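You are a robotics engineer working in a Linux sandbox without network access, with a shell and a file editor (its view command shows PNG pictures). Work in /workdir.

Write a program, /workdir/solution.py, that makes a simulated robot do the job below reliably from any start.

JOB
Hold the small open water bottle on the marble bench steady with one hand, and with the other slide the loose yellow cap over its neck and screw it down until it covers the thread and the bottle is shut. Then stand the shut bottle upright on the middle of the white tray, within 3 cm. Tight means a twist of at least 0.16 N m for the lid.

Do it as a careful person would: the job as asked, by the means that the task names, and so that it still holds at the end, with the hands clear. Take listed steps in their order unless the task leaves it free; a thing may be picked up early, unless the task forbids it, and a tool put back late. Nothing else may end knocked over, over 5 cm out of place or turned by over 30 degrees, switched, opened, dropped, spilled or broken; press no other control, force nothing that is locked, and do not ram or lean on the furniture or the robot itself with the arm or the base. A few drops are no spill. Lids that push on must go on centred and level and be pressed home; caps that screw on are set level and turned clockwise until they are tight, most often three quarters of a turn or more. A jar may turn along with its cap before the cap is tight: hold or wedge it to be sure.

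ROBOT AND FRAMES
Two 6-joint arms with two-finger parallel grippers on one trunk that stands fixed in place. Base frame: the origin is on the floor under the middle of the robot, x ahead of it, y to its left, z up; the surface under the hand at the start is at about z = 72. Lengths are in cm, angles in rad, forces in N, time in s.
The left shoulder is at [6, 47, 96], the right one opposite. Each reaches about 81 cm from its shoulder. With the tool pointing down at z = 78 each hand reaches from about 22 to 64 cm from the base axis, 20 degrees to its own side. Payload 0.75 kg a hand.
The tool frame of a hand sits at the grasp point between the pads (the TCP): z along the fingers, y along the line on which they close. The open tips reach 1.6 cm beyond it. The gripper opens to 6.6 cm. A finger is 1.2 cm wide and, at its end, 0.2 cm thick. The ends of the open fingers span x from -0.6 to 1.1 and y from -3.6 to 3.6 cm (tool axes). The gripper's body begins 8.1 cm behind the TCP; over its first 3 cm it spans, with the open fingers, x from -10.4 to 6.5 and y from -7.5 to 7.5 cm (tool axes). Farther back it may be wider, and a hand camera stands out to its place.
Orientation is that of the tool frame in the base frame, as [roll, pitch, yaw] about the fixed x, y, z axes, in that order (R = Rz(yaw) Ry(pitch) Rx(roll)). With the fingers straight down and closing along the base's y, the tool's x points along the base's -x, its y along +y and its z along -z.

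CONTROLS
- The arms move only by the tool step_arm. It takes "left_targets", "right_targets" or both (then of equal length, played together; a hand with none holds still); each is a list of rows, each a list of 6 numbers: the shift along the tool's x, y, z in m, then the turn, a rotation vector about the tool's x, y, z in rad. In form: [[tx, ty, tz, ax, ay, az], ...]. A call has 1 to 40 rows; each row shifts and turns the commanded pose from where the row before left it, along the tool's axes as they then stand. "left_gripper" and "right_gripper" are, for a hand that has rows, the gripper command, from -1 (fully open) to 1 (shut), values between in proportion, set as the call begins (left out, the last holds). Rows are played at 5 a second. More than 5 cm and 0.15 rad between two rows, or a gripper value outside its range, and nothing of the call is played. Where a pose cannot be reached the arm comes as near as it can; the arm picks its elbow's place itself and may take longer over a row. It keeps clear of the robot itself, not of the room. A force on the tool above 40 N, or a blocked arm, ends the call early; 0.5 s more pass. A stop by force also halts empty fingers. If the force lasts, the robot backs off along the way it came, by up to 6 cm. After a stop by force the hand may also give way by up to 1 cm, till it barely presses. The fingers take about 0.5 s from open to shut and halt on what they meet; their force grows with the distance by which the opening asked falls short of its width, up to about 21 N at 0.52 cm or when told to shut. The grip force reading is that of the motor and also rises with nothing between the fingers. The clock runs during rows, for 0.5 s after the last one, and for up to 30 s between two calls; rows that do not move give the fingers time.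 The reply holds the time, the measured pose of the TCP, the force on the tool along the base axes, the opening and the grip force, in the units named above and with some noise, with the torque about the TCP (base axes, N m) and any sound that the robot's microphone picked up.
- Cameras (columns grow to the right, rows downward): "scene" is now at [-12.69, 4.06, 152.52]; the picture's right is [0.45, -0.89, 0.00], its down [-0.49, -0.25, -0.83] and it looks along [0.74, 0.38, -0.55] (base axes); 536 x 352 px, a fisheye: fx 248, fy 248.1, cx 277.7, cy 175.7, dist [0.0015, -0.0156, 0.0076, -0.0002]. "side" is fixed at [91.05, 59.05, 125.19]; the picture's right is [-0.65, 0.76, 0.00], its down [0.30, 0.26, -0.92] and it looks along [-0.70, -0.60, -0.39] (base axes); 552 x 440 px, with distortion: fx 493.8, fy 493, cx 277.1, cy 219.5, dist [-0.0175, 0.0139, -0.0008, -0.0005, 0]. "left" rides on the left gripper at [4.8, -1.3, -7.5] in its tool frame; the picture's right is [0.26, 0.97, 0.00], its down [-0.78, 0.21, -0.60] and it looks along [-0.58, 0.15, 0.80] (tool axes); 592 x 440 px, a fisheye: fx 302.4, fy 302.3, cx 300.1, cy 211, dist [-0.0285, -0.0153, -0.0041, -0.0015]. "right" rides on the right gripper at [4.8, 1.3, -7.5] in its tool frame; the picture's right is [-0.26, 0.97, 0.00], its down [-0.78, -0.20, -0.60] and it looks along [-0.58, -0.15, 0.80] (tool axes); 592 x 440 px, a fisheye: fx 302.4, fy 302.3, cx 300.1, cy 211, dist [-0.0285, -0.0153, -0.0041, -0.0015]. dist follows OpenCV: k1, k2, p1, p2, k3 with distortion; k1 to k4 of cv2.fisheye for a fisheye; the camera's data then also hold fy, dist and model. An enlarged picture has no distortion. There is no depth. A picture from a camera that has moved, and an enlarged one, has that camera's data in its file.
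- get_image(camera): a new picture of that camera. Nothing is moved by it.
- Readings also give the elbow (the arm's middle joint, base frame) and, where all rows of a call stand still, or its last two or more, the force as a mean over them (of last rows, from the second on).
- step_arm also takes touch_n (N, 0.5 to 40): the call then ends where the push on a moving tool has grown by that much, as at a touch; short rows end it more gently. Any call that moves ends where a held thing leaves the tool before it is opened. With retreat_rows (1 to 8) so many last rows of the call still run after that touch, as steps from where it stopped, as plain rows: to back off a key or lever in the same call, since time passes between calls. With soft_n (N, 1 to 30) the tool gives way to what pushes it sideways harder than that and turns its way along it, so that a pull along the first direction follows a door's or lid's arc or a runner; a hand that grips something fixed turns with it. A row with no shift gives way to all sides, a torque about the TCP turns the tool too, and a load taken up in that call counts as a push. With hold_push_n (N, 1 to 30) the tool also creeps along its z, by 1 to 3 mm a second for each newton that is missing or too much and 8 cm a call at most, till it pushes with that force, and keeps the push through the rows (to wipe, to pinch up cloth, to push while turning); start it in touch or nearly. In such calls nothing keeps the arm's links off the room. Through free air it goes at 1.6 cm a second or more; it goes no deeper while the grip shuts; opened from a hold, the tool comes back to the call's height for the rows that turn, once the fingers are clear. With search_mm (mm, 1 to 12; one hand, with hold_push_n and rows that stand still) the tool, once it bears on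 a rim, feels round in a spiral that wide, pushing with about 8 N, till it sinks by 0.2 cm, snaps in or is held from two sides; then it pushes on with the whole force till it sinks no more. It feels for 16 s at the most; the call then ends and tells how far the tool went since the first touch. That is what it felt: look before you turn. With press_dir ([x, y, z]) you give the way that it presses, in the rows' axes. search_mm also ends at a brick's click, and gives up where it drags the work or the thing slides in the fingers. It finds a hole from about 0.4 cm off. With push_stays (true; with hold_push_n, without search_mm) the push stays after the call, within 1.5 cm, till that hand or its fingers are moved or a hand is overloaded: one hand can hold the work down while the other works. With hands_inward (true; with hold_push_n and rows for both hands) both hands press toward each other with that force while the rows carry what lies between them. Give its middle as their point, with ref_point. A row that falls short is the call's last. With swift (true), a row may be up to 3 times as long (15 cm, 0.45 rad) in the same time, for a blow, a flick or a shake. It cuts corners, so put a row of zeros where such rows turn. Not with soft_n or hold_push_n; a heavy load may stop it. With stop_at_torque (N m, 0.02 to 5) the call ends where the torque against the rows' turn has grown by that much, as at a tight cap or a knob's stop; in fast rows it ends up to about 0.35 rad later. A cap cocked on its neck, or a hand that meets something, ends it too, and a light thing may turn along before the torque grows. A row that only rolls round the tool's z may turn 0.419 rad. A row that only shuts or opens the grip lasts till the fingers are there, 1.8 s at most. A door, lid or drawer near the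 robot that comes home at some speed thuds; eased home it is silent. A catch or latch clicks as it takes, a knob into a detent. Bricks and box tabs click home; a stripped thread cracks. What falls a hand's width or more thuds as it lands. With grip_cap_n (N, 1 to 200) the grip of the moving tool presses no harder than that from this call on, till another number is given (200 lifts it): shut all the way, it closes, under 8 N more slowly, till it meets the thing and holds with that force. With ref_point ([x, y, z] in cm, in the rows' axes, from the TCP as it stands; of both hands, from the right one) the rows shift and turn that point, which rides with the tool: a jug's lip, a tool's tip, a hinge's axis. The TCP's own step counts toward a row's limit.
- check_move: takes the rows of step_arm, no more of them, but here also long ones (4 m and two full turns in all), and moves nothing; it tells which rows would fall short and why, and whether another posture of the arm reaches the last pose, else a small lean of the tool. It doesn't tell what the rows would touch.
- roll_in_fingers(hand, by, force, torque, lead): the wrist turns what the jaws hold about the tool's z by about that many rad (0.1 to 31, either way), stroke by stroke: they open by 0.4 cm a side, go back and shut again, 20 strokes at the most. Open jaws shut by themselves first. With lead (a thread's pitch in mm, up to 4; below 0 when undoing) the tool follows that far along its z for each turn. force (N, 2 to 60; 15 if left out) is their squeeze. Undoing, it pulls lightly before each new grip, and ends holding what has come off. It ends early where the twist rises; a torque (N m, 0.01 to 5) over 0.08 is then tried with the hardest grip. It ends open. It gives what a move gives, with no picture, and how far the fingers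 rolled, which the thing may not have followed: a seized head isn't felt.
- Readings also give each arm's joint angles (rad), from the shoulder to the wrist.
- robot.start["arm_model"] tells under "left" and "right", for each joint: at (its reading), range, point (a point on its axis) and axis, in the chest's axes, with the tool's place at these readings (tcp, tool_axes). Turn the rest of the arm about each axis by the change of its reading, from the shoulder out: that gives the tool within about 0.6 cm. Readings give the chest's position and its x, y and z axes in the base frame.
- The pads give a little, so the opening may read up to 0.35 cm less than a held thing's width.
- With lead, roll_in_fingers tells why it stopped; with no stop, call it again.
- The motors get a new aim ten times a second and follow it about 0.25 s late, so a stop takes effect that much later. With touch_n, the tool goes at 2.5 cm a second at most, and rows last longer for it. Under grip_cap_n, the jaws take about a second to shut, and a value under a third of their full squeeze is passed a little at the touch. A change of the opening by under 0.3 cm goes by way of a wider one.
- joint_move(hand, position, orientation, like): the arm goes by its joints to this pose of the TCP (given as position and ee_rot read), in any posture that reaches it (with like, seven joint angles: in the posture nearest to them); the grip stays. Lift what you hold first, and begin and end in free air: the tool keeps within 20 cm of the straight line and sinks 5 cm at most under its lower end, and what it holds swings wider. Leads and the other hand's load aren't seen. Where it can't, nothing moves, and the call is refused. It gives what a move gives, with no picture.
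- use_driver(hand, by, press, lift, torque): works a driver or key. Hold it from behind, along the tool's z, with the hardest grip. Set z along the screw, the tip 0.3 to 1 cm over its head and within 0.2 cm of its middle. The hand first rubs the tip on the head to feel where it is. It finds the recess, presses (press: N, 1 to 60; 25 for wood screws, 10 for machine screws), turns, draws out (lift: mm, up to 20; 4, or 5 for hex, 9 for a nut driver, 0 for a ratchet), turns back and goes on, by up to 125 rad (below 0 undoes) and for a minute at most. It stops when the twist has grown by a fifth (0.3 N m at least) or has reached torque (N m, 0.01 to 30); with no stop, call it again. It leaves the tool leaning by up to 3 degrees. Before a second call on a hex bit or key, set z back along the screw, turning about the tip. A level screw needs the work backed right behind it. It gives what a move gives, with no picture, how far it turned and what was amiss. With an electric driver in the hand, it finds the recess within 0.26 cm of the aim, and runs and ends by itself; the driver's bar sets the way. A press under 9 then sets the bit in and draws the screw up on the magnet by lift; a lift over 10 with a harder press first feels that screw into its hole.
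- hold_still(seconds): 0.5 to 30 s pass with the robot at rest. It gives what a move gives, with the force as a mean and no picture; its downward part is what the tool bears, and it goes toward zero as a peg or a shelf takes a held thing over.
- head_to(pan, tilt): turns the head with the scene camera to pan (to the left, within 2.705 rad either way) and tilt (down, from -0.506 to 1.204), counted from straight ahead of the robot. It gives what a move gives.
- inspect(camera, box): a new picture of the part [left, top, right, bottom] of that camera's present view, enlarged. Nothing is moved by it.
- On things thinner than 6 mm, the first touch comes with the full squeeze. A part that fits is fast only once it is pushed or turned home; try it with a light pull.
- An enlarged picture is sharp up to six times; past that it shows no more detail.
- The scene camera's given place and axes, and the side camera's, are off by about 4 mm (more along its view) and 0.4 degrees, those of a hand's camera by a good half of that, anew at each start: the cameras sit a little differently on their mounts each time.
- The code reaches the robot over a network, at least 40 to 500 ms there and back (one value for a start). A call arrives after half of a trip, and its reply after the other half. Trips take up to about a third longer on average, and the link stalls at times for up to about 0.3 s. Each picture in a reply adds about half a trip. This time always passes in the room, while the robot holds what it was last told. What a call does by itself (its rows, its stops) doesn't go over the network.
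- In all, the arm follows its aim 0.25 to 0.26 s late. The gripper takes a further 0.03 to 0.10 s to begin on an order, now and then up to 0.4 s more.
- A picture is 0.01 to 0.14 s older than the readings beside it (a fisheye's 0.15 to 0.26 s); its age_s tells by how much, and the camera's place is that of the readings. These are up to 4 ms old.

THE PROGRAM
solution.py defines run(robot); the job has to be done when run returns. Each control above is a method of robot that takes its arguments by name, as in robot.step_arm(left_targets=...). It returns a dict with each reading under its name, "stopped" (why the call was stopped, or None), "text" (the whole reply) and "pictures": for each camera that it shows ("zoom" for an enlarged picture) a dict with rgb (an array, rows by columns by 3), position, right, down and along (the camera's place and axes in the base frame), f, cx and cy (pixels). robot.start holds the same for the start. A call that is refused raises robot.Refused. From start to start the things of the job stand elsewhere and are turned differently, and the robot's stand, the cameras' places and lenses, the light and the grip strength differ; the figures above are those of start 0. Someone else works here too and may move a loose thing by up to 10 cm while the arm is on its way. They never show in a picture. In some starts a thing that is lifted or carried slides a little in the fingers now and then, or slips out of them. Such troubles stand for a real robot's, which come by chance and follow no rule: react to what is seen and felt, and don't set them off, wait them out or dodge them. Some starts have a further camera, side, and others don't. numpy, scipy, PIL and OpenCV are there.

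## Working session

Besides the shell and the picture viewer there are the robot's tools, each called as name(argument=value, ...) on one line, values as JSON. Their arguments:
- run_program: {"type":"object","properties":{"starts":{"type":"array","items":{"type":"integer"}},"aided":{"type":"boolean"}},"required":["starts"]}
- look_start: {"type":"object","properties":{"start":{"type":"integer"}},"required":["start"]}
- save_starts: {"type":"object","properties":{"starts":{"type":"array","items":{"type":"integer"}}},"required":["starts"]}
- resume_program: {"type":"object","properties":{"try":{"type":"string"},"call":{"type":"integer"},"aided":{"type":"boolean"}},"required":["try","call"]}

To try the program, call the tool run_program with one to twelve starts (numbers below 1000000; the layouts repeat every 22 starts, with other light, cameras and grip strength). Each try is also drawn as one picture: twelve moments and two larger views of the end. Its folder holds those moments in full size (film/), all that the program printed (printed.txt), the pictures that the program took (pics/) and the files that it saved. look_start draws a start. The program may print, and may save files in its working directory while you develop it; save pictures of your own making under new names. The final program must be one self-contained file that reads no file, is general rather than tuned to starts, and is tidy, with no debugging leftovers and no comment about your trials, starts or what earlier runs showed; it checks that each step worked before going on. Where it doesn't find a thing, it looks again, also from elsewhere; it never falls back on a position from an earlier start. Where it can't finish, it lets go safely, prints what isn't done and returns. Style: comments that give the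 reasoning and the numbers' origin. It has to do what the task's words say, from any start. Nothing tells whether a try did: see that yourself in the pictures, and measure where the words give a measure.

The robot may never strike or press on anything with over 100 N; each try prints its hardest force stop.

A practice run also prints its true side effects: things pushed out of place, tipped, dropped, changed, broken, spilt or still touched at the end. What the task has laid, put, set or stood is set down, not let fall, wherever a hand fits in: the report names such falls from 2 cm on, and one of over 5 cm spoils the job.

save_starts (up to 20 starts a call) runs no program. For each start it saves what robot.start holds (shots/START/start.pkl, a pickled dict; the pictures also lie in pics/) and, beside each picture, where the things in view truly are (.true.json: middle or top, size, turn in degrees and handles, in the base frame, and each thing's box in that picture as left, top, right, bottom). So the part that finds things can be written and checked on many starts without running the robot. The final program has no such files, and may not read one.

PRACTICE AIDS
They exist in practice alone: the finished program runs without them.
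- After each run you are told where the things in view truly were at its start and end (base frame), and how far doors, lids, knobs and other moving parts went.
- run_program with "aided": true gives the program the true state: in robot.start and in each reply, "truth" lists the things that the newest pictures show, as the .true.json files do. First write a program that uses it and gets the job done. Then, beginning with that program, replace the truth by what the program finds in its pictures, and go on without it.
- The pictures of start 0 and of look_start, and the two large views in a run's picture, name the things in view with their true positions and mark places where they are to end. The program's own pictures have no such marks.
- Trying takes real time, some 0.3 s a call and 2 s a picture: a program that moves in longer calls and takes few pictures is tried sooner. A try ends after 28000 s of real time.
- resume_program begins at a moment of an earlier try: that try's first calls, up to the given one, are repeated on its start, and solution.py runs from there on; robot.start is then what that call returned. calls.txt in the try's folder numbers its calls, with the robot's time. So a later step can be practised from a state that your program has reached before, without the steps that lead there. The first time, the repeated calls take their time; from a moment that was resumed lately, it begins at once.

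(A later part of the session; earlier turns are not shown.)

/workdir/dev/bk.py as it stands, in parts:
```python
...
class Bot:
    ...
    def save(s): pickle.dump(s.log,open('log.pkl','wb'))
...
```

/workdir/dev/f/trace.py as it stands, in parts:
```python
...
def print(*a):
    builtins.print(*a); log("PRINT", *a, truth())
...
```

run_program(starts=[62012,62013,62014,62015,62016,62017,62018,62019,62020,62021,62024,62032], aided=false)

```text
start 62012: the program ran to its end; ended at 227 s after 174 calls; force stops 0; side effects: none; picture: runs/041_start62012/film.png
truly, at the start (base frame, cm): still water bottle middle [35.2, -12.2, 82.6], turned 30.0 degrees; white tray middle [41.9, 13.0, 72.9], turned 72.0 degrees; lid middle [39.0, -20.0, 72.6], turned -90.0 degrees; flask lid middle [72.5, -0.9, 101.2], turned -87.0 degrees; steel flask middle [72.6, -2.4, 86.6], turned -87.0 degrees
truly, at the end (base frame, cm): still water bottle middle [41.9, 13.0, 83.0], turned 97.0 degrees; white tray middle [41.9, 13.0, 72.9], turned 72.0 degrees; lid middle [41.9, 13.0, 93.4], turned 50.0 degrees
Done: the bottle is shut and stands on the middle of the tray.

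start 62013: the program ran to its end; ended at 202 s after 150 calls; force stops 0; side effects: none; picture: runs/041_start62013/film.png
truly, at the start (base frame, cm): still water bottle middle [51.8, -14.9, 82.6], turned -43.0 degrees; white tray middle [46.7, 12.7, 72.9], turned 66.0 degrees; lid middle [44.0, -25.0, 72.6], turned -90.0 degrees; flask lid middle [77.5, -5.9, 101.2], turned -87.0 degrees
truly, at the end (base frame, cm): still water bottle middle [46.9, 12.9, 83.0], turned -14.0 degrees; white tray middle [46.7, 12.7, 72.9], turned 66.0 degrees; lid middle [46.9, 12.9, 93.4], turned 9.0 degrees
truly, parts that move: top chest drawer slides from 0 (shut) to 343 (open) mm: 0 at the start, 0 to 0 on the way, 0 at the end; left low cupboard door turns from 0 (shut) to 108 (open) degrees: 0 at the start, 0 to 0 on the way, 0 at the end
Done: the bottle is shut and stands on the middle of the tray.

start 62014: the program ran to its end; ended at 219 s after 141 calls; force stops 0; side effects: none; picture: runs/041_start62014/film.png
truly, at the start (base frame, cm): still water bottle middle [26.4, -16.4, 82.6], turned -117.0 degrees; white tray middle [34.1, 8.4, 72.9], turned 165.0 degrees; lid middle [39.0, -20.0, 72.6], turned -90.0 degrees; flask lid middle [72.5, -0.9, 101.2], turned -87.0 degrees
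truly, at the end (base frame, cm): still water bottle middle [34.4, 8.1, 83.0], turned -92.0 degrees; white tray middle [34.1, 8.4, 72.9], turned 165.0 degrees; lid middle [34.4, 8.1, 93.4], turned 29.0 degrees
truly, parts that move: top chest drawer slides from 0 (shut) to 343 (open) mm: 0 at the start, 0 to 0 on the way, 0 at the end
Done: the bottle is shut and stands on the middle of the tray.

start 62015: the program ran to its end; ended at 236 s after 152 calls; force stops 0; side effects: none; picture: runs/041_start62015/film.png
truly, at the start (base frame, cm): still water bottle middle [49.7, -10.1, 82.6], turned -68.0 degrees; white tray middle [35.5, 23.2, 72.9], turned 60.0 degrees; lid middle [39.0, -25.0, 72.6], turned -90.0 degrees; flask lid middle [72.5, -5.9, 101.2], turned -87.0 degrees
truly, at the end (base frame, cm): still water bottle middle [34.7, 25.0, 83.0], turned -64.0 degrees; white tray middle [35.5, 23.2, 72.9], turned 60.0 degrees; lid middle [34.7, 25.0, 93.4], turned -16.0 degrees
Done: the bottle is shut and stands on the middle of the tray.

start 62016: the program ran to its end; ended at 246 s after 177 calls; force stops 0; side effects: none; picture: runs/041_start62016/film.png
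truly, at the start (base frame, cm): still water bottle middle [32.1, -10.4, 82.6], turned -167.0 degrees; white tray middle [40.7, 28.4, 72.9], turned 5.0 degrees; lid middle [39.0, -15.0, 72.6], turned -90.0 degrees
truly, at the end (base frame, cm): still water bottle middle [39.9, 29.0, 83.0], turned -114.0 degrees; white tray middle [40.7, 28.4, 72.9], turned 5.0 degrees; lid middle [39.9, 29.0, 93.4], turned 34.0 degrees
Done: the bottle is shut and stands on the middle of the tray.

start 62017: the program ran to its end; ended at 203 s after 146 calls; force stops 0; side effects: none; picture: runs/041_start62017/film.png
truly, at the start (base frame, cm): still water bottle middle [39.2, -9.1, 82.6], turned -125.0 degrees; white tray middle [34.1, 17.5, 72.9], turned 155.0 degrees; flask lid middle [72.5, -0.9, 101.2], turned -87.0 degrees; lid middle [39.0, -20.0, 72.6], turned -90.0 degrees; steel flask middle [72.6, -2.5, 86.6], turned -87.0 degrees
truly, at the end (base frame, cm): still water bottle middle [34.7, 17.6, 83.0], turned -125.0 degrees; white tray middle [34.1, 17.5, 72.9], turned 155.0 degrees; lid middle [34.7, 17.6, 93.4], turned 0.0 degrees
Done: the bottle is shut and stands on the middle of the tray.

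start 62018: the program ran to its end; ended at 183 s after 135 calls; force stops 0; side effects: none; picture: runs/041_start62018/film.png
truly, at the start (base frame, cm): still water bottle middle [36.8, -11.2, 82.6], turned 81.0 degrees; white tray middle [41.6, 23.5, 72.9], turned 94.0 degrees; lid middle [39.0, -20.0, 72.6], turned -90.0 degrees; flask lid middle [72.5, -0.9, 101.2], turned -87.0 degrees
truly, at the end (base frame, cm): still water bottle middle [41.7, 23.6, 83.0], turned 110.0 degrees; white tray middle [41.6, 23.5, 72.9], turned 94.0 degrees; lid middle [41.7, 23.6, 93.4], turned 24.0 degrees
Done: the bottle is shut and stands on the middle of the tray.

start 62019: the program ran to its end; ended at 216 s after 156 calls; force stops 0; side effects: none; picture: runs/041_start62019/film.png
truly, at the start (base frame, cm): still water bottle middle [52.4, -7.5, 82.6], turned -152.0 degrees; white tray middle [47.2, 25.3, 72.9], turned 90.0 degrees; lid middle [39.0, -20.0, 72.6], turned -90.0 degrees; flask lid middle [72.5, -0.9, 101.2], turned -87.0 degrees
truly, at the end (base frame, cm): still water bottle middle [46.9, 25.0, 83.0], turned -110.0 degrees; white tray middle [47.2, 25.3, 72.9], turned 90.0 degrees; lid middle [46.9, 25.0, 93.4], turned 20.0 degrees
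Done: the bottle is shut and stands on the middle of the tray.

start 62020: the program ran to its end; ended at 218 s after 144 calls; force stops 0; side effects: none; picture: runs/041_start62020/film.png
truly, at the start (base frame, cm): still water bottle middle [54.1, -11.1, 82.6], turned 97.0 degrees; white tray middle [37.4, 21.8, 72.9], turned -122.0 degrees; lid middle [39.0, -20.0, 72.6], turned -90.0 degrees; flask lid middle [72.5, -0.9, 101.2], turned -87.0 degrees; steel flask middle [72.6, -2.4, 86.6], turned -87.0 degrees
truly, at the end (base frame, cm): still water bottle middle [37.0, 23.6, 83.0], turned 119.0 degrees; white tray middle [37.4, 21.8, 72.9], turned -122.0 degrees; lid middle [37.0, 23.6, 93.4], turned -3.0 degrees
Done: the bottle is shut and stands on the middle of the tray.

start 62021: the program ran to its end; ended at 155 s after 115 calls; force stops 0; side effects: none; picture: runs/041_start62021/film.png
truly, at the start (base frame, cm): still water bottle middle [33.4, -5.2, 82.6], turned 165.0 degrees; white tray middle [37.4, 16.8, 72.9], turned 11.0 degrees; lid middle [39.0, -20.0, 72.6], turned -90.0 degrees; flask lid middle [72.5, -0.9, 101.2], turned -87.0 degrees
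truly, at the end (base frame, cm): still water bottle middle [37.1, 16.3, 83.0], turned 177.0 degrees; white tray middle [37.4, 16.8, 72.9], turned 11.0 degrees; lid middle [37.1, 16.3, 93.4], turned 12.0 degrees
Done: the bottle is shut and stands on the middle of the tray.

start 62024: the program ran to its end; ended at 209 s after 146 calls; force stops 0; side effects: none; picture: runs/041_start62024/film.png
truly, at the start (base frame, cm): still water bottle middle [41.7, -12.6, 82.6], turned 176.0 degrees; white tray middle [35.8, 11.0, 72.9], turned -120.0 degrees; lid middle [39.0, -25.0, 72.6], turned -90.0 degrees; flask lid middle [72.5, -5.9, 101.2], turned -87.0 degrees; steel flask middle [72.6, -7.5, 86.6], turned -87.0 degrees
truly, at the end (base frame, cm): still water bottle middle [36.4, 11.2, 83.0], turned -175.0 degrees; white tray middle [35.8, 11.0, 72.9], turned -120.0 degrees; lid middle [36.4, 11.2, 93.4], turned -2.0 degrees
Done: the bottle is shut and stands on the middle of the tray.

start 62032: the program ran to its end; ended at 216 s after 153 calls; force stops 0; side effects: none; picture: runs/041_start62032/film.png
truly, at the start (base frame, cm): still water bottle middle [51.1, -7.0, 82.6], turned 1.0 degrees; white tray middle [34.6, 16.5, 72.9], turned -46.0 degrees; lid middle [39.0, -15.0, 72.6], turned -90.0 degrees; flask lid middle [72.5, 4.1, 101.2], turned -87.0 degrees; steel flask middle [72.6, 2.6, 86.6], turned -87.0 degrees
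truly, at the end (base frame, cm): still water bottle middle [34.8, 18.6, 83.0], turned 35.0 degrees; white tray middle [34.6, 16.5, 72.9], turned -46.0 degrees; lid middle [34.8, 18.6, 93.4], turned 5.0 degrees
Done: the bottle is shut and stands on the middle of the tray.
```

```bash
cd /workdir && cmp solution.py dev/f/final_039.py && echo "solution.py = final" 
python3 - <<'E'
import numpy as np
d={62012:((41.9,13.0),(41.9,13.0)),62013:((46.9,12.9),(46.7,12.7)),62014:((34.4,8.1),(34.1,8.4)),62015:((34.7,25.0),(35.5,23.2)),
62016:((39.9,29.0),(40.7,28.4)),62017:((34.7,17.6),(34.1,17.5)),62018:((41.7,23.6),(41.6,23.5)),62019:((46.9,25.0),(47.2,25.3)),
62020:((37.0,23.6),(37.4,21.8)),62021:((37.1,16.3),(37.4,16.8)),62024:((36.4,11.2),(35.8,11.0)),62032:((34.8,18.6),(34.6,16.5))}
for k,(b,t) in d.items(): print(k, round(float(np.hypot(*(np.array(b)-t))),2))
E
for r in runs/039_* runs/041_*; do echo "$r: $(tr '\n' '|' < $r/printed.txt)"; done
ls runs/041_start62032 runs/041_start62032/film; cat mont.py
```

```text
solution.py = final
62012 0.0
62013 0.28
62014 0.42
62015 1.97
62016 1.0
62017 0.61
62018 0.14
62019 0.42
62020 1.84
62021 0.58
62024 0.63
62032 2.11
runs/039_start51000: Done: the bottle is shut and stands on the middle of the tray.|
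runs/039_start51001: Done: the bottle is shut and stands on the middle of the tray.|
runs/039_start51002: Letting go and looking again: the right hand was stopped on its way.|Done: the bottle is shut and stands on the middle of the tray.|
runs/039_start51003: Done: the bottle is shut and stands on the middle of the tray.|
runs/039_start51004: Done: the bottle is shut and stands on the middle of the tray.|
runs/039_start51005: Done: the bottle is shut and stands on the middle of the tray.|
runs/039_start51006: Done: the bottle is shut and stands on the middle of the tray.|
runs/039_start51007: Done: the bottle is shut and stands on the middle of the tray.|
runs/039_start51008: Done: the bottle is shut and stands on the middle of the tray.|
runs/039_start51009: Done: the bottle is shut and stands on the middle of the tray.|
runs/039_start51010: The cap did not run its thread; it is taken off and set on anew.|Done: the bottle is shut and stands on the middle of the tray.|
runs/039_start51011: Done: the bottle is shut and stands on the middle of the tray.|
runs/041_start62012: Done: the bottle is shut and stands on the middle of the tray.|
runs/041_start62013: Done: the bottle is shut and stands on the middle of the tray.|
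runs/041_start62014: Done: the bottle is shut and stands on the middle of the tray.|
runs/041_start62015: Done: the bottle is shut and stands on the middle of the tray.|
runs/041_start62016: Done: the bottle is shut and stands on the middle of the tray.|
runs/041_start62017: Done: the bottle is shut and stands on the middle of the tray.|
runs/041_start62018: Done: the bottle is shut and stands on the middle of the tray.|
runs/041_start62019: Done: the bottle is shut and stands on the middle of the tray.|
runs/041_start62020: Done: the bottle is shut and stands on the middle of the tray.|
runs/041_start62021: Done: the bottle is shut and stands on the middle of the tray.|
runs/041_start62024: Done: the bottle is shut and stands on the middle of the tray.|
runs/041_start62032: Done: the bottle is shut and stands on the middle of the tray.|
runs/041_start62032:
calls.txt
film
film.png
pics
printed.txt
solution.py

runs/041_start62032/film:
00_0s.png
01_14s.png
02_33s.png
03_51s.png
04_70s.png
05_80s.png
06_92s.png
07_112s.png
08_135s.png
09_162s.png
10_196s.png
11_216s.png
import sys
from PIL import Image, ImageDraw
def mont(files,out,cols=3,scale=1.0):
    ims=[Image.open(f).convert('RGB') for f in files]
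    if scale!=1: ims=[i.resize((int(i.width*scale),int(i.height*scale)),Image.LANCZOS) for i in ims]
    w=max(i.width for i in ims);h=max(i.height for i in ims)
    rows=(len(ims)+cols-1)//cols
    W=Image.new('RGB',(w*min(cols,len(ims)),h*rows))
    for j,i in enumerate(ims):
        ImageDraw.Draw(i).text((3,3),'/'.join(files[j].split('/')[-3:]),fill=(0,255,0))
        W.paste(i,((j%cols)*w,(j//cols)*h))
    W.save(out)
if __name__=='__main__':
    mont(sys.argv[4:],sys.argv[1],int(sys.argv[2]),float(sys.argv[3]))
```

View /workdir/runs/041_start62032/film.png

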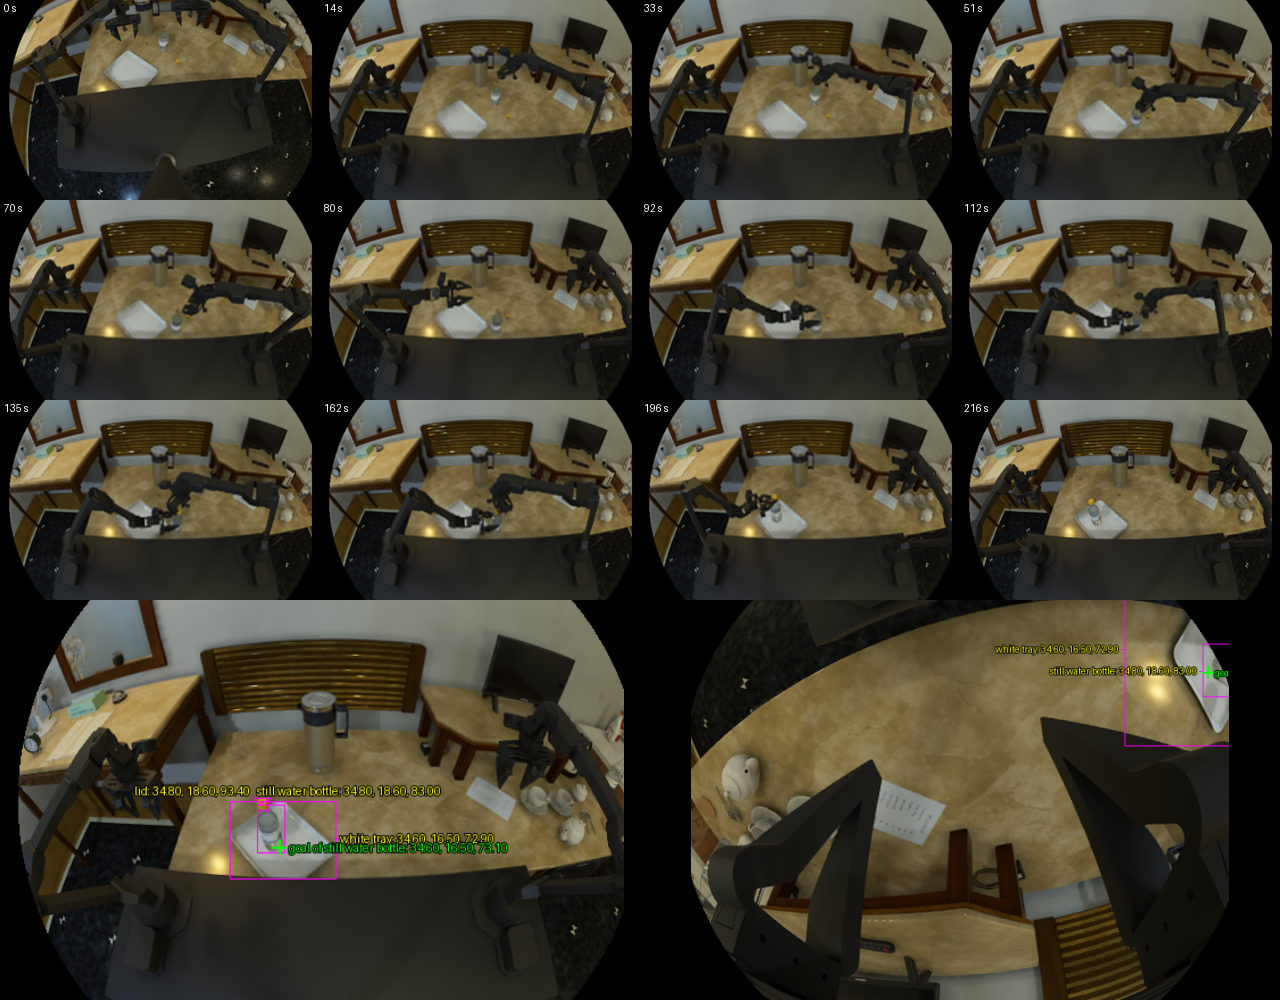

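```bash
cd /workdir && python3 - <<'E'
from PIL import Image, ImageDraw
import glob
rs=sorted(glob.glob('runs/041_*'))
W=Image.new('RGB',(4*400,3*330))
for j,r in enumerate(rs):
    f=sorted(glob.glob(r+'/film/*.png'))[-1]
    im=Image.open(f).convert('RGB')
    w,h=im.size
    c=im.crop((int(w*.2),int(h*.3),int(w*.62),int(h*.83))).resize((400,330),Image.LANCZOS)
    ImageDraw.Draw(c).text((4,4),r[-5:],fill=(0,255,0))
    W.paste(c,((j%4)*400,(j//4)*330))
W.save('dev/end041.png')
E
tail -32 runs/041_start62032/calls.txt | cut -c1-220; ls runs/041_start62032/pics | tail -24
```

```text
122 166.4 s step_arm
123 168.1 s step_arm
124 169.9 s step_arm
125 174.0 s step_arm
126 175.6 s step_arm
127 178.1 s step_arm
128 178.2 s get_image
129 179.9 s step_arm
130 181.9 s step_arm
131 183.8 s step_arm
132 185.2 s step_arm
133 186.5 s step_arm
134 189.3 s step_arm
135 192.2 s step_arm
136 192.3 s inspect
137 192.8 s inspect
138 195.7 s step_arm
139 195.9 s inspect
140 196.4 s inspect
141 198.9 s step_arm
142 200.5 s step_arm
143 202.2 s step_arm
144 203.8 s step_arm
145 205.4 s step_arm
146 207.3 s step_arm
147 209.5 s step_arm
148 213.3 s joint_move
149 214.5 s head_to
150 214.6 s get_image
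151 214.8 s inspect
152 215.0 s inspect
153 215.5 s inspect
125_right.json
125_right.png
126_right.json
126_right.png
129_right.json
129_right.png
153_left.json
153_left.png
162_zoom.json
162_zoom.png
163_zoom.json
163_zoom.png
166_zoom.json
166_zoom.png
167_zoom.json
167_zoom.png
178_scene.json
178_scene.png
179_zoom.json
179_zoom.png
180_zoom.json
180_zoom.png
181_zoom.json
181_zoom.png
```

View /workdir/dev/end041.png

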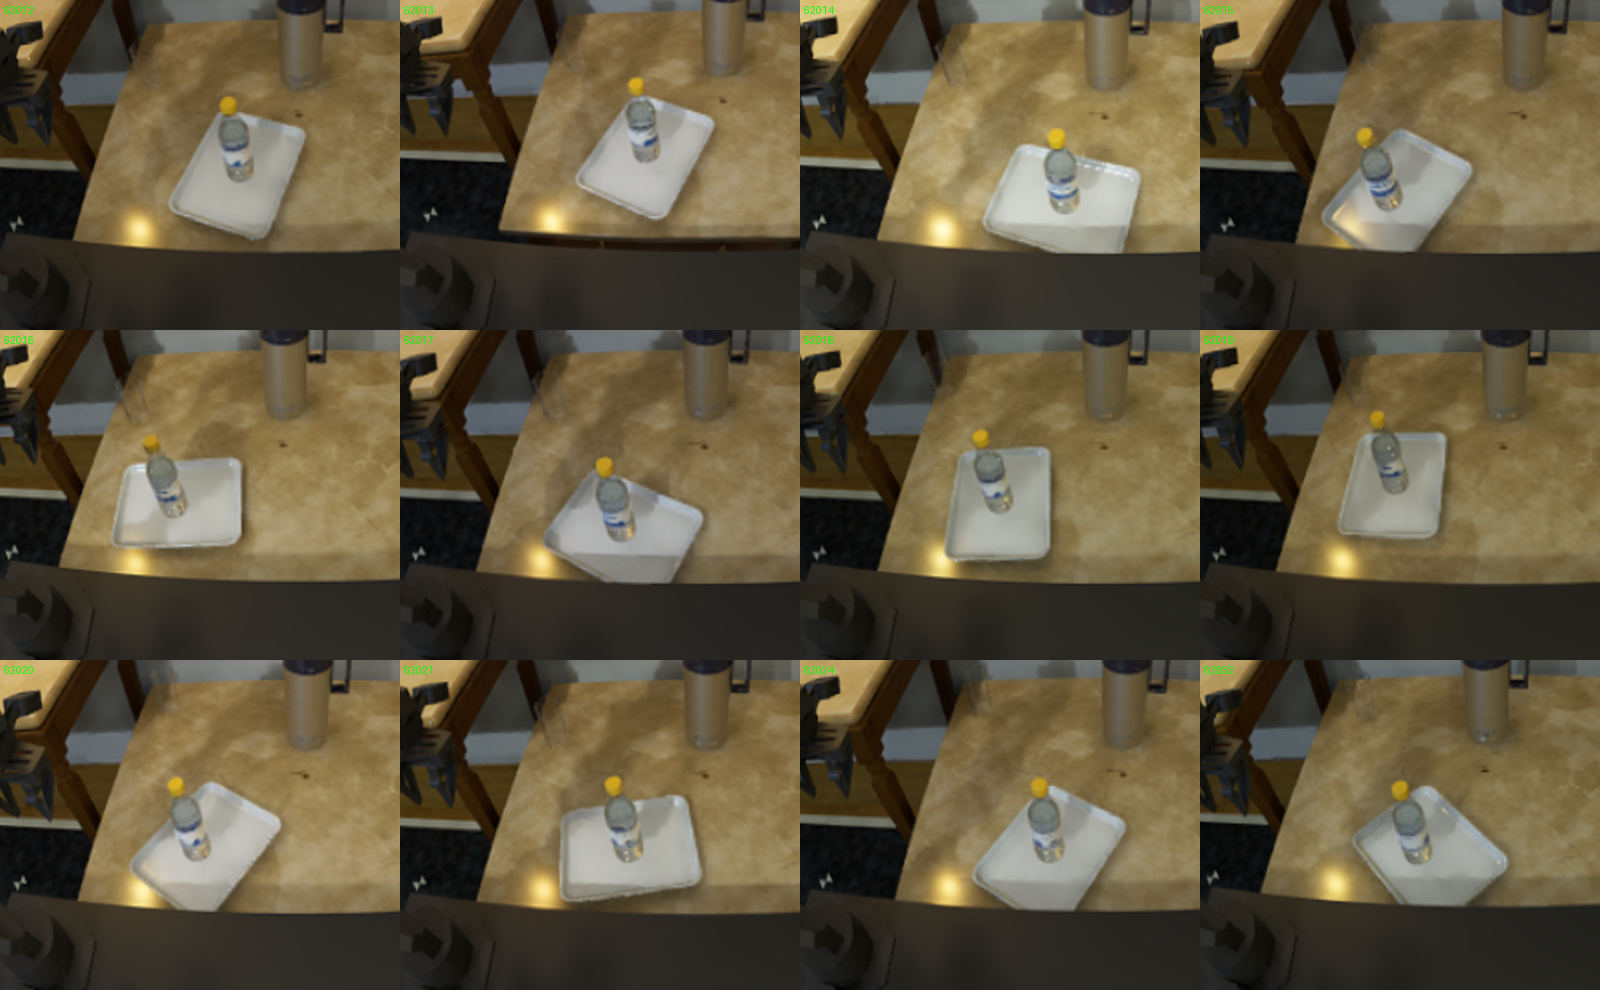

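```bash
cd /workdir && python3 - <<'E'
import glob,re
m={'step_arm':'s','get_image':'g','inspect':'i','head_to':' H','joint_move':'J'}
for r in sorted(glob.glob('runs/039_*'))+sorted(glob.glob('runs/041_*')):
    s=''
    for l in open(r+'/calls.txt'):
        p=l.split()
        if len(p)>=4 and p[3] in m: s+=m[p[3]]+('!' if len(p)>4 else '')
    print(r[-5:],s)
E
head -5 runs/041_start62032/calls.txt; grep -h -v -E '^[0-9]+ [0-9.]+ s [a-z_]+$' runs/039_*/calls.txt runs/041_*/calls.txt | sort | uniq -c | head
```

```text
51000 ss Hgiiisgisgsgsssgsgsgsgsgssssssss HgiiiJisgisgisgisgsssgsssissgsgsgssssssgisgisgissssggsssgsssssssssssssssssssgsssssssssiisiissssssssJ Hgiii
51001 ss HgiiiJisgisgisgisgsssgsssissgsgsgssssssgisgisgisssssgisgissssggssgsssssssssssssssssgssssssssiisiissssssssJ Hgiii
51002 ss Hgiiisgisgsgsssgsgsgssss Hgiiisgisgsgsgsgsgsgsgsssssssss HgiiiJisgisgisgisgssgssssissgsgsgsssssssgisgissssssggsssgssssssssssssssssssssgssssssiisiisssssssssJ Hgiii
51003 ss HgiiiJisgisgisgisgsgsssissgsgsgssssssssgisgisgissssggsssgssssssssssssssssssssssgsssssssssiisiissssssssJ Hgiii
51004 ss Hgiiisgssgssgisgsgssgsgssgssgsgsgsgsgsgssssssss HgiiisgsJisgisgisgisgsssgssssissgsgsgssssssssgisgisgissssggsssgsssssssssssssssssssssgsssssssssiisiisssssssJ Hgiii
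51005 ss HgiiiJisgisgisgisgsssgssssissgsgsgssssssssgisgisgisgissssggsssgssssssssssssssssssssgsssssssiisiissssssssssJ Hgiii
51006 ss Hgiiisgisgsgsssgsgsgsgsgsgsgsssssssss HgiiiJisgisgisgisgsssgssssissgsgsgssssssssgisgissssggsssgsssssssssssssssssssgssssssssssiisiisiissssssJ Hgiii
51007 ss Hgiiisgisgsgsgsgsgsgsgsssssss HgiiiJisgisgisgisgsssgssssissgsgsgsssssssgisgisgisgissssggsssgssssssssssssssssssssgsssssssiisiissssssssJ Hgiii
51008 ss Hgiiisgisgsgsssgsgsgsgsgsgsgssssssss HgiiiJisgisgisgisgsssgssssissgsgsgssssssgisgisgissssggssgsssssssssssssssssssgssssssssiisssssssssJ Hgiii
51009 ss Hgiiisgisgsgssssgsgsgsgsgsgsgsgsgsgsssssssss HgiiiJisgisgisgisgsssgssssissgsgsgsssssssgisgisgissssggssgsssssssssssssssssssgsssssssiisiisiisiissssssJ Hgiii
51010 ss Hgiiissgsgsgsssssssssssssss Hgiiisgisgsgssssgsgsgsgsgsgsgsssssssss HgiiiJisgisgisgisgsssgssssissgsgsgsssssgisgissssggsgsssssssssssssssssggssgsssssgisgisgissssssggsssgsssssssssssssssssssgsssssssiisiissssssssssJ Hgiii
51011 ss Hgiiisgisgsgsssgsgsgsgsgsssssss HgiiiJisgisgisgisgsssgsssissgsgsgssssssgisgisssssggsssgsssssssssssssssssgssssssiisiisssssssssJ HgiiiJisgisgisgisgssgsssssiisiisiissssssJ Hgiii
62012 ss Hgiiisgisgsgssgsgsgsgsgsgsssssss HgiiiJisgisgisgisgssgsssissgsgsgssssssgisgissssggssgsssssssssssssssssssgssssssssiisiisiissssssJ HgiiiJisgisgisgisgssgsssiisiisiisssssssJ Hgiii
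62013 ss Hgiiisgisgsgsssgsgsgsgsgsgsgsgssssssss HgiiiJisgisgisgisgssgssssissgsgsgssssssssgisgisgisgissssggsssgsssssssssssssssssssgssssssiisiisiissssssssJ Hgiii
62014 ss Hgiiisgssgisgsgssgsgsgsgsgsgssssss HgiiiJisgisgisgisgsgsssissgsgsgssssssssgisgisgissssggsssgssssssssssssssssssgssssssssiisiissssssssssJ Hgiii
62015 ss Hgiiisgisgsgsssgsgssgsssgsgsgsgsgsgsssssssss HgiiiJisgisgisgisgsssgssssissgsgsgsssssssgisgissssggsssgssssssssssssssssssssssgsssssssssiisiisssssssJ Hgiii
62016 ss Hgiiisgssgisgsgsssgsgsgsgsgsgsssssss HgiiiJisgisgisgisgssgssssissgsgsgsssssssgisgisssssggssgssssssssssssssssssgsssssssssiisiissssssssJ HgiiiJisgisgisgisgssgssssiisiissssssJ Hgiii
62017 ss Hgiiisgisgsgsssgsgsgsgsgssssssss HgiiiJisgisgisgisgsgssssissgsgsgssssssssgisgissssgisgisgissssggsssgsssssssssssssssssssgsssssssssiissssssssJ Hgiii
62018 ss Hgiiisgisgsgsgsgsgsgsgsssssss HgiiiJisgisgisgisgsssgssssissgsgsgssssssgisgisssssggsssgsssssssssssssssssssgssssssssiisiisssssssssJ Hgiii
62019 ss Hgiiisgisgsgssssgsgsgsgsgsgsgsgsgsssssssss HgiiiJisgisgisgisgsssgssssissgsgsgssssssssgisgisgisgisgisgisssssggssgssssssssssssssssssgsssssssssiisssssssJ Hgiii
62020 ss Hgiiisgisgsgssssgsgsgsgsgsgsgsgsgsgsssssssss HgiiiJisgisgisgisgsssgssssissgsgsgssssssssgisgissssggsgsssssssssssssssssgsssssssiisiisssssssJ Hgiii
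62021 ss HgiiiJisgisgisgisgsssgssssissgsgsgssssssgisgisgisgisgisgissssggssgssssssssssssssssssgssssssssiisiisssssssssJ Hgiii
62024 ss Hgiiisgisgsgsssgsgssgssssgsgsgsgsgssssssss HgiiiJisgisgisgisgsgssssissgsgsgssssssgisgisssssggsssgsssssssssssssssssssssgsssssssiisiissssssssJ Hgiii
62032 ss Hgiiisgisgsgssssgsgsgsgsgsgsgsgsgsgsgsgssssssssss HgiiiJisgisgisgisgsssgsssissgsgsgsssssssgisgisgissssggssgsssssssssssssssssssgsssssssiisiisssssssJ Hgiii
1 3.6 s step_arm
2 7.4 s step_arm
3 8.8 s head_to
4 8.9 s get_image
5 9.1 s inspect
```

```bash
cd /workdir && sed -n 14,32p runs/039_start51002/calls.txt; for r in 039_start51002 039_start51004 041_start62015 041_start62024; do echo $r; ls runs/$r/pics | grep png | head -26 | tr '\n' ' '; echo; done; ls runs/039_start51002/film
```

```text
14 21.1 s get_image
15 23.2 s step_arm
16 24.5 s step_arm
17 26.5 s step_arm
18 26.7 s get_image
19 28.7 s step_arm
20 29.0 s get_image
21 31.0 s step_arm
22 31.2 s get_image
23 34.2 s step_arm
24 36.4 s step_arm
25 38.2 s step_arm
26 42.1 s step_arm
27 43.4 s head_to
28 43.6 s get_image
29 43.9 s inspect
30 44.3 s inspect
31 45.0 s inspect
32 48.8 s step_arm
039_start51002
000_left.png 000_right.png 000_scene.png 000_side.png 005_scene.png 006_zoom.png 007_zoom.png 008_zoom.png 011_right.png 012_zoom.png 014_right.png 017_right.png 022_right.png 024_right.png 026_right.png 034_scene.png 035_zoom.png 036_zoom.png 037_zoom.png 040_right.png 041_zoom.png 043_right.png 046_right.png 048_right.png 051_right.png 053_right.png 
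039_start51004
000_left.png 000_right.png 000_scene.png 000_side.png 005_scene.png 006_zoom.png 007_zoom.png 008_zoom.png 010_right.png 014_left.png 018_right.png 019_zoom.png 022_right.png 024_right.png 028_right.png 030_right.png 034_right.png 037_right.png 040_right.png 042_right.png 044_right.png 047_right.png 049_right.png 062_scene.png 063_zoom.png 064_zoom.png 
041_start62015
000_left.png 000_right.png 000_scene.png 000_side.png 005_scene.png 006_zoom.png 007_zoom.png 008_zoom.png 011_right.png 012_zoom.png 014_right.png 017_right.png 022_right.png 024_right.png 028_right.png 033_right.png 035_right.png 038_right.png 040_right.png 043_right.png 045_right.png 060_scene.png 061_zoom.png 062_zoom.png 063_zoom.png 066_zoom.png 
041_start62024
000_left.png 000_right.png 000_scene.png 000_side.png 005_scene.png 006_zoom.png 007_zoom.png 008_zoom.png 010_right.png 011_zoom.png 014_right.png 016_right.png 021_right.png 024_right.png 027_right.png 033_right.png 036_right.png 038_right.png 040_right.png 043_right.png 056_scene.png 057_zoom.png 058_zoom.png 059_zoom.png 061_zoom.png 064_left.png 
00_0s.png
01_15s.png
02_42s.png
03_55s.png
04_71s.png
05_88s.png
06_106s.png
07_127s.png
08_150s.png
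09_178s.png
10_221s.png
11_247s.png
```

View /workdir/runs/039_start51002/film.png

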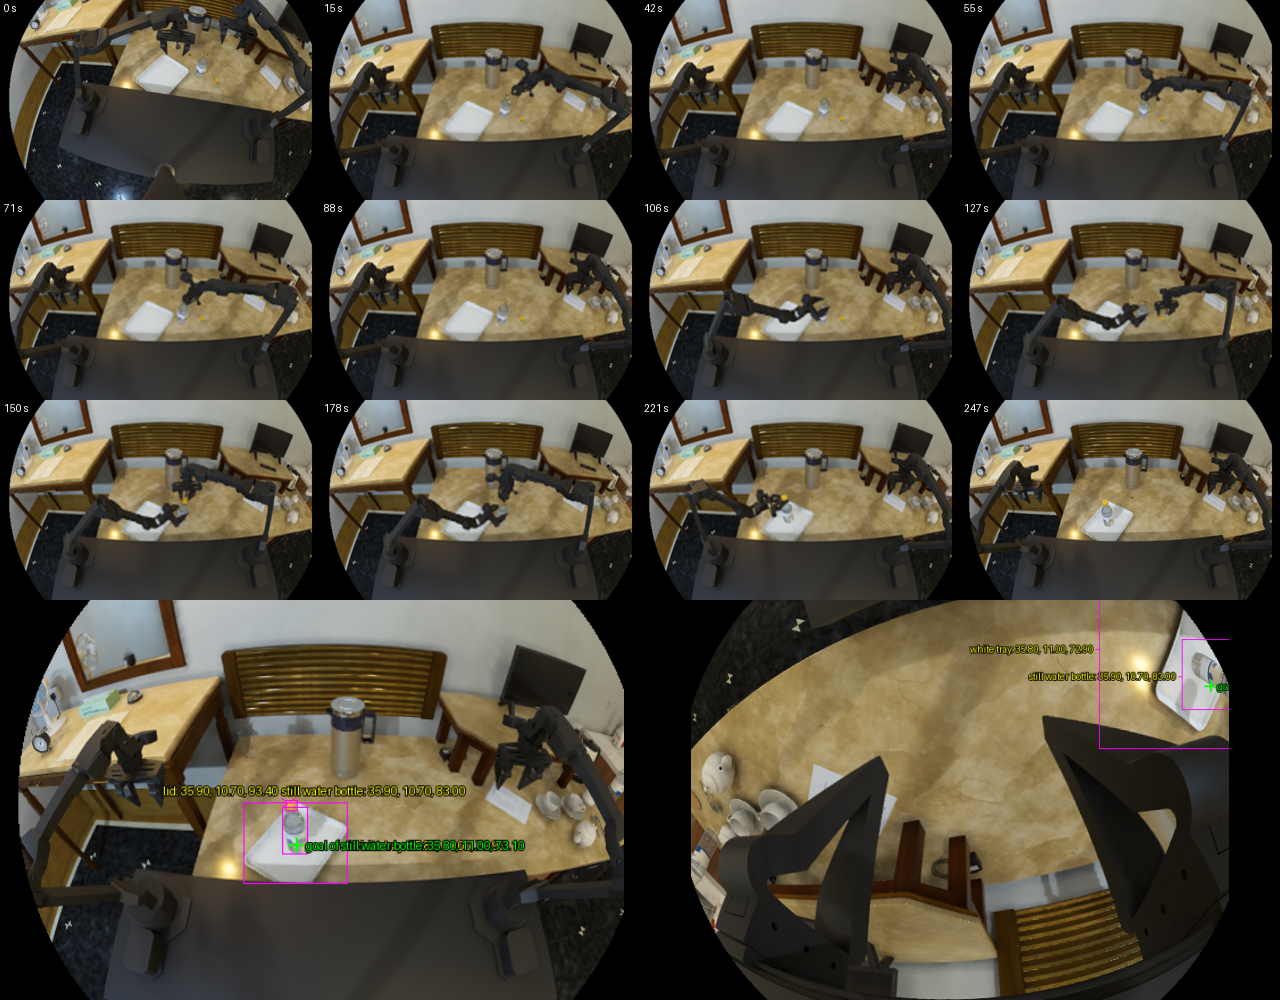

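```bash
cd /workdir && cat > solution.py <<'E'
def run(robot):
    s = robot.start
    print("stopped:", s.get("stopped"))
    print("width", s["right_grip_width"], "force", s["right_gripper_force"])
    print(s.get("text", "")[:700])
E
python3 mont.py dev/regrip.png 3 0.8 runs/039_start51004/pics/028_right.png runs/039_start51004/pics/030_right.png runs/039_start51004/pics/034_right.png runs/041_start62015/pics/022_right.png runs/041_start62015/pics/024_right.png runs/041_start62015/pics/028_right.png runs/041_start62024/pics/021_right.png runs/041_start62024/pics/024_right.png runs/041_start62024/pics/027_right.png
```

```text
(no output)
```

resume_program(try="039_start51002", call=23)

```text
start 51002: the program ran to its end; ended at 34 s after 0 calls; force stops 0; side effects: none; picture: runs/042_start51002/film.png
truly, at the start (base frame, cm): still water bottle middle [41.7, -12.6, 82.6], turned 176.0 degrees; white tray middle [35.8, 11.0, 72.9], turned -120.0 degrees; lid middle [39.0, -25.0, 72.6], turned -90.0 degrees
truly, at the end (base frame, cm): still water bottle middle [42.0, -12.0, 82.6], turned 178.0 degrees; white tray middle [35.8, 11.0, 72.9], turned -120.0 degrees; lid middle [39.0, -25.0, 72.6], turned -90.0 degrees; flask lid middle [72.5, -5.9, 101.2], turned -87.0 degrees; steel flask middle [72.6, -7.5, 86.6], turned -87.0 degrees
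stopped: stopped in row 5 (right hand): the held thing left the tool; the commanded pose is now the measured one
width 0.0 force 24.9
time: 34.2
left_position: [21.6, 42.4, 109.91]
left_ee_rot: [-3.128, 0.007, -3.14]
left_contact_force: [-0.5, 1.6, -1.1]
left_wrist_torque: [-0.07, 0.13, -0.05]
left_grip_width: 6.6
left_gripper_force: 0.2
left_joint angles: [0.274, -0.644, 0.0, 2.004, 0.01, 1.773, 0.276]
left_elbow: [-6.79, 50.59, 123.57]
right_position: [39.61, -11.66, 95.07]
right_ee_rot: [-3.081, 0.555, -2.199]
right_contact_force: [-0.5, 0.1, 1.1]
right_wrist_torque: [-0.15, 0.19, -0.03]
right_grip_width: 0.0
right_gripper_force: 24.9
right_joint angles: [0.806, 0.169, 0.0, 1.833, 0.019, 0.583, -0.131]
right_elbow: [13.59, -39.12, 124.58]
right joints allow a turn about the tool's z of: [3.142, -2.793]
chest position: [
```

View /workdir/dev/regrip.png

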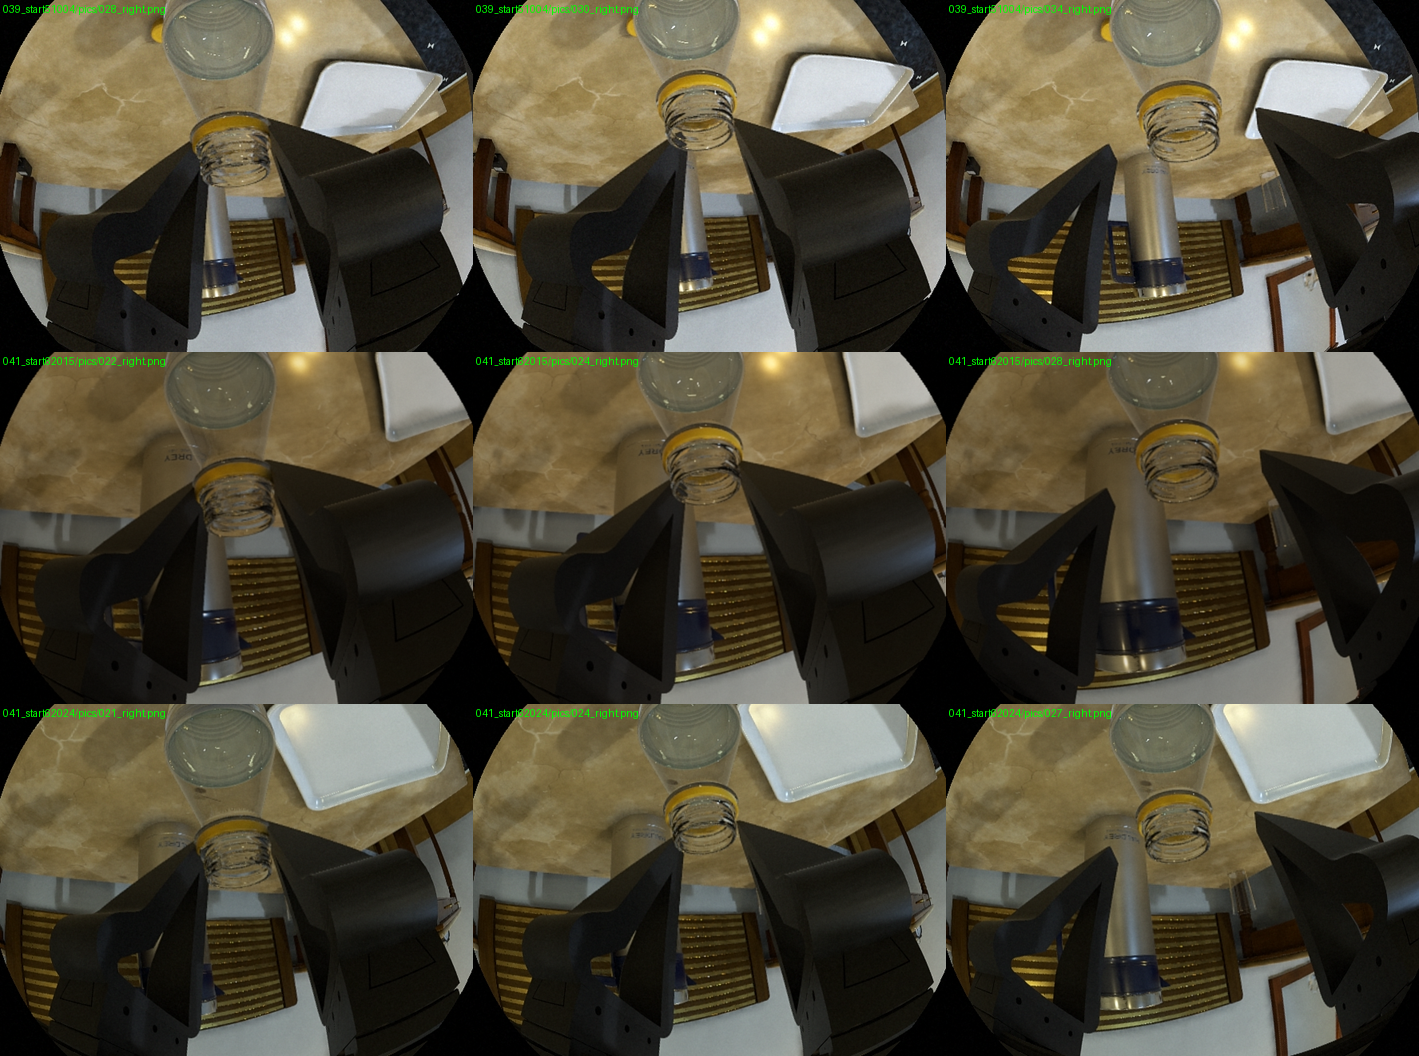

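```bash
cd /workdir && cp dev/f/final_039.py solution.py && cmp solution.py runs/041_start62032/solution.py && cmp solution.py runs/039_start51002/solution.py && echo "identical to the file run in both batches"; python3 -c "import solution; print(solution.run)"; grep -n -E '^(import|from) |open\(|truth|pickle|imwrite' solution.py; rm -rf __pycache__
```

```text
identical to the file run in both batches
<function run at 0x7fd11f4c8f40>
13:import cv2
14:import numpy as np
15:from scipy.optimize import least_squares
16:from scipy.spatial.transform import Rotation
```

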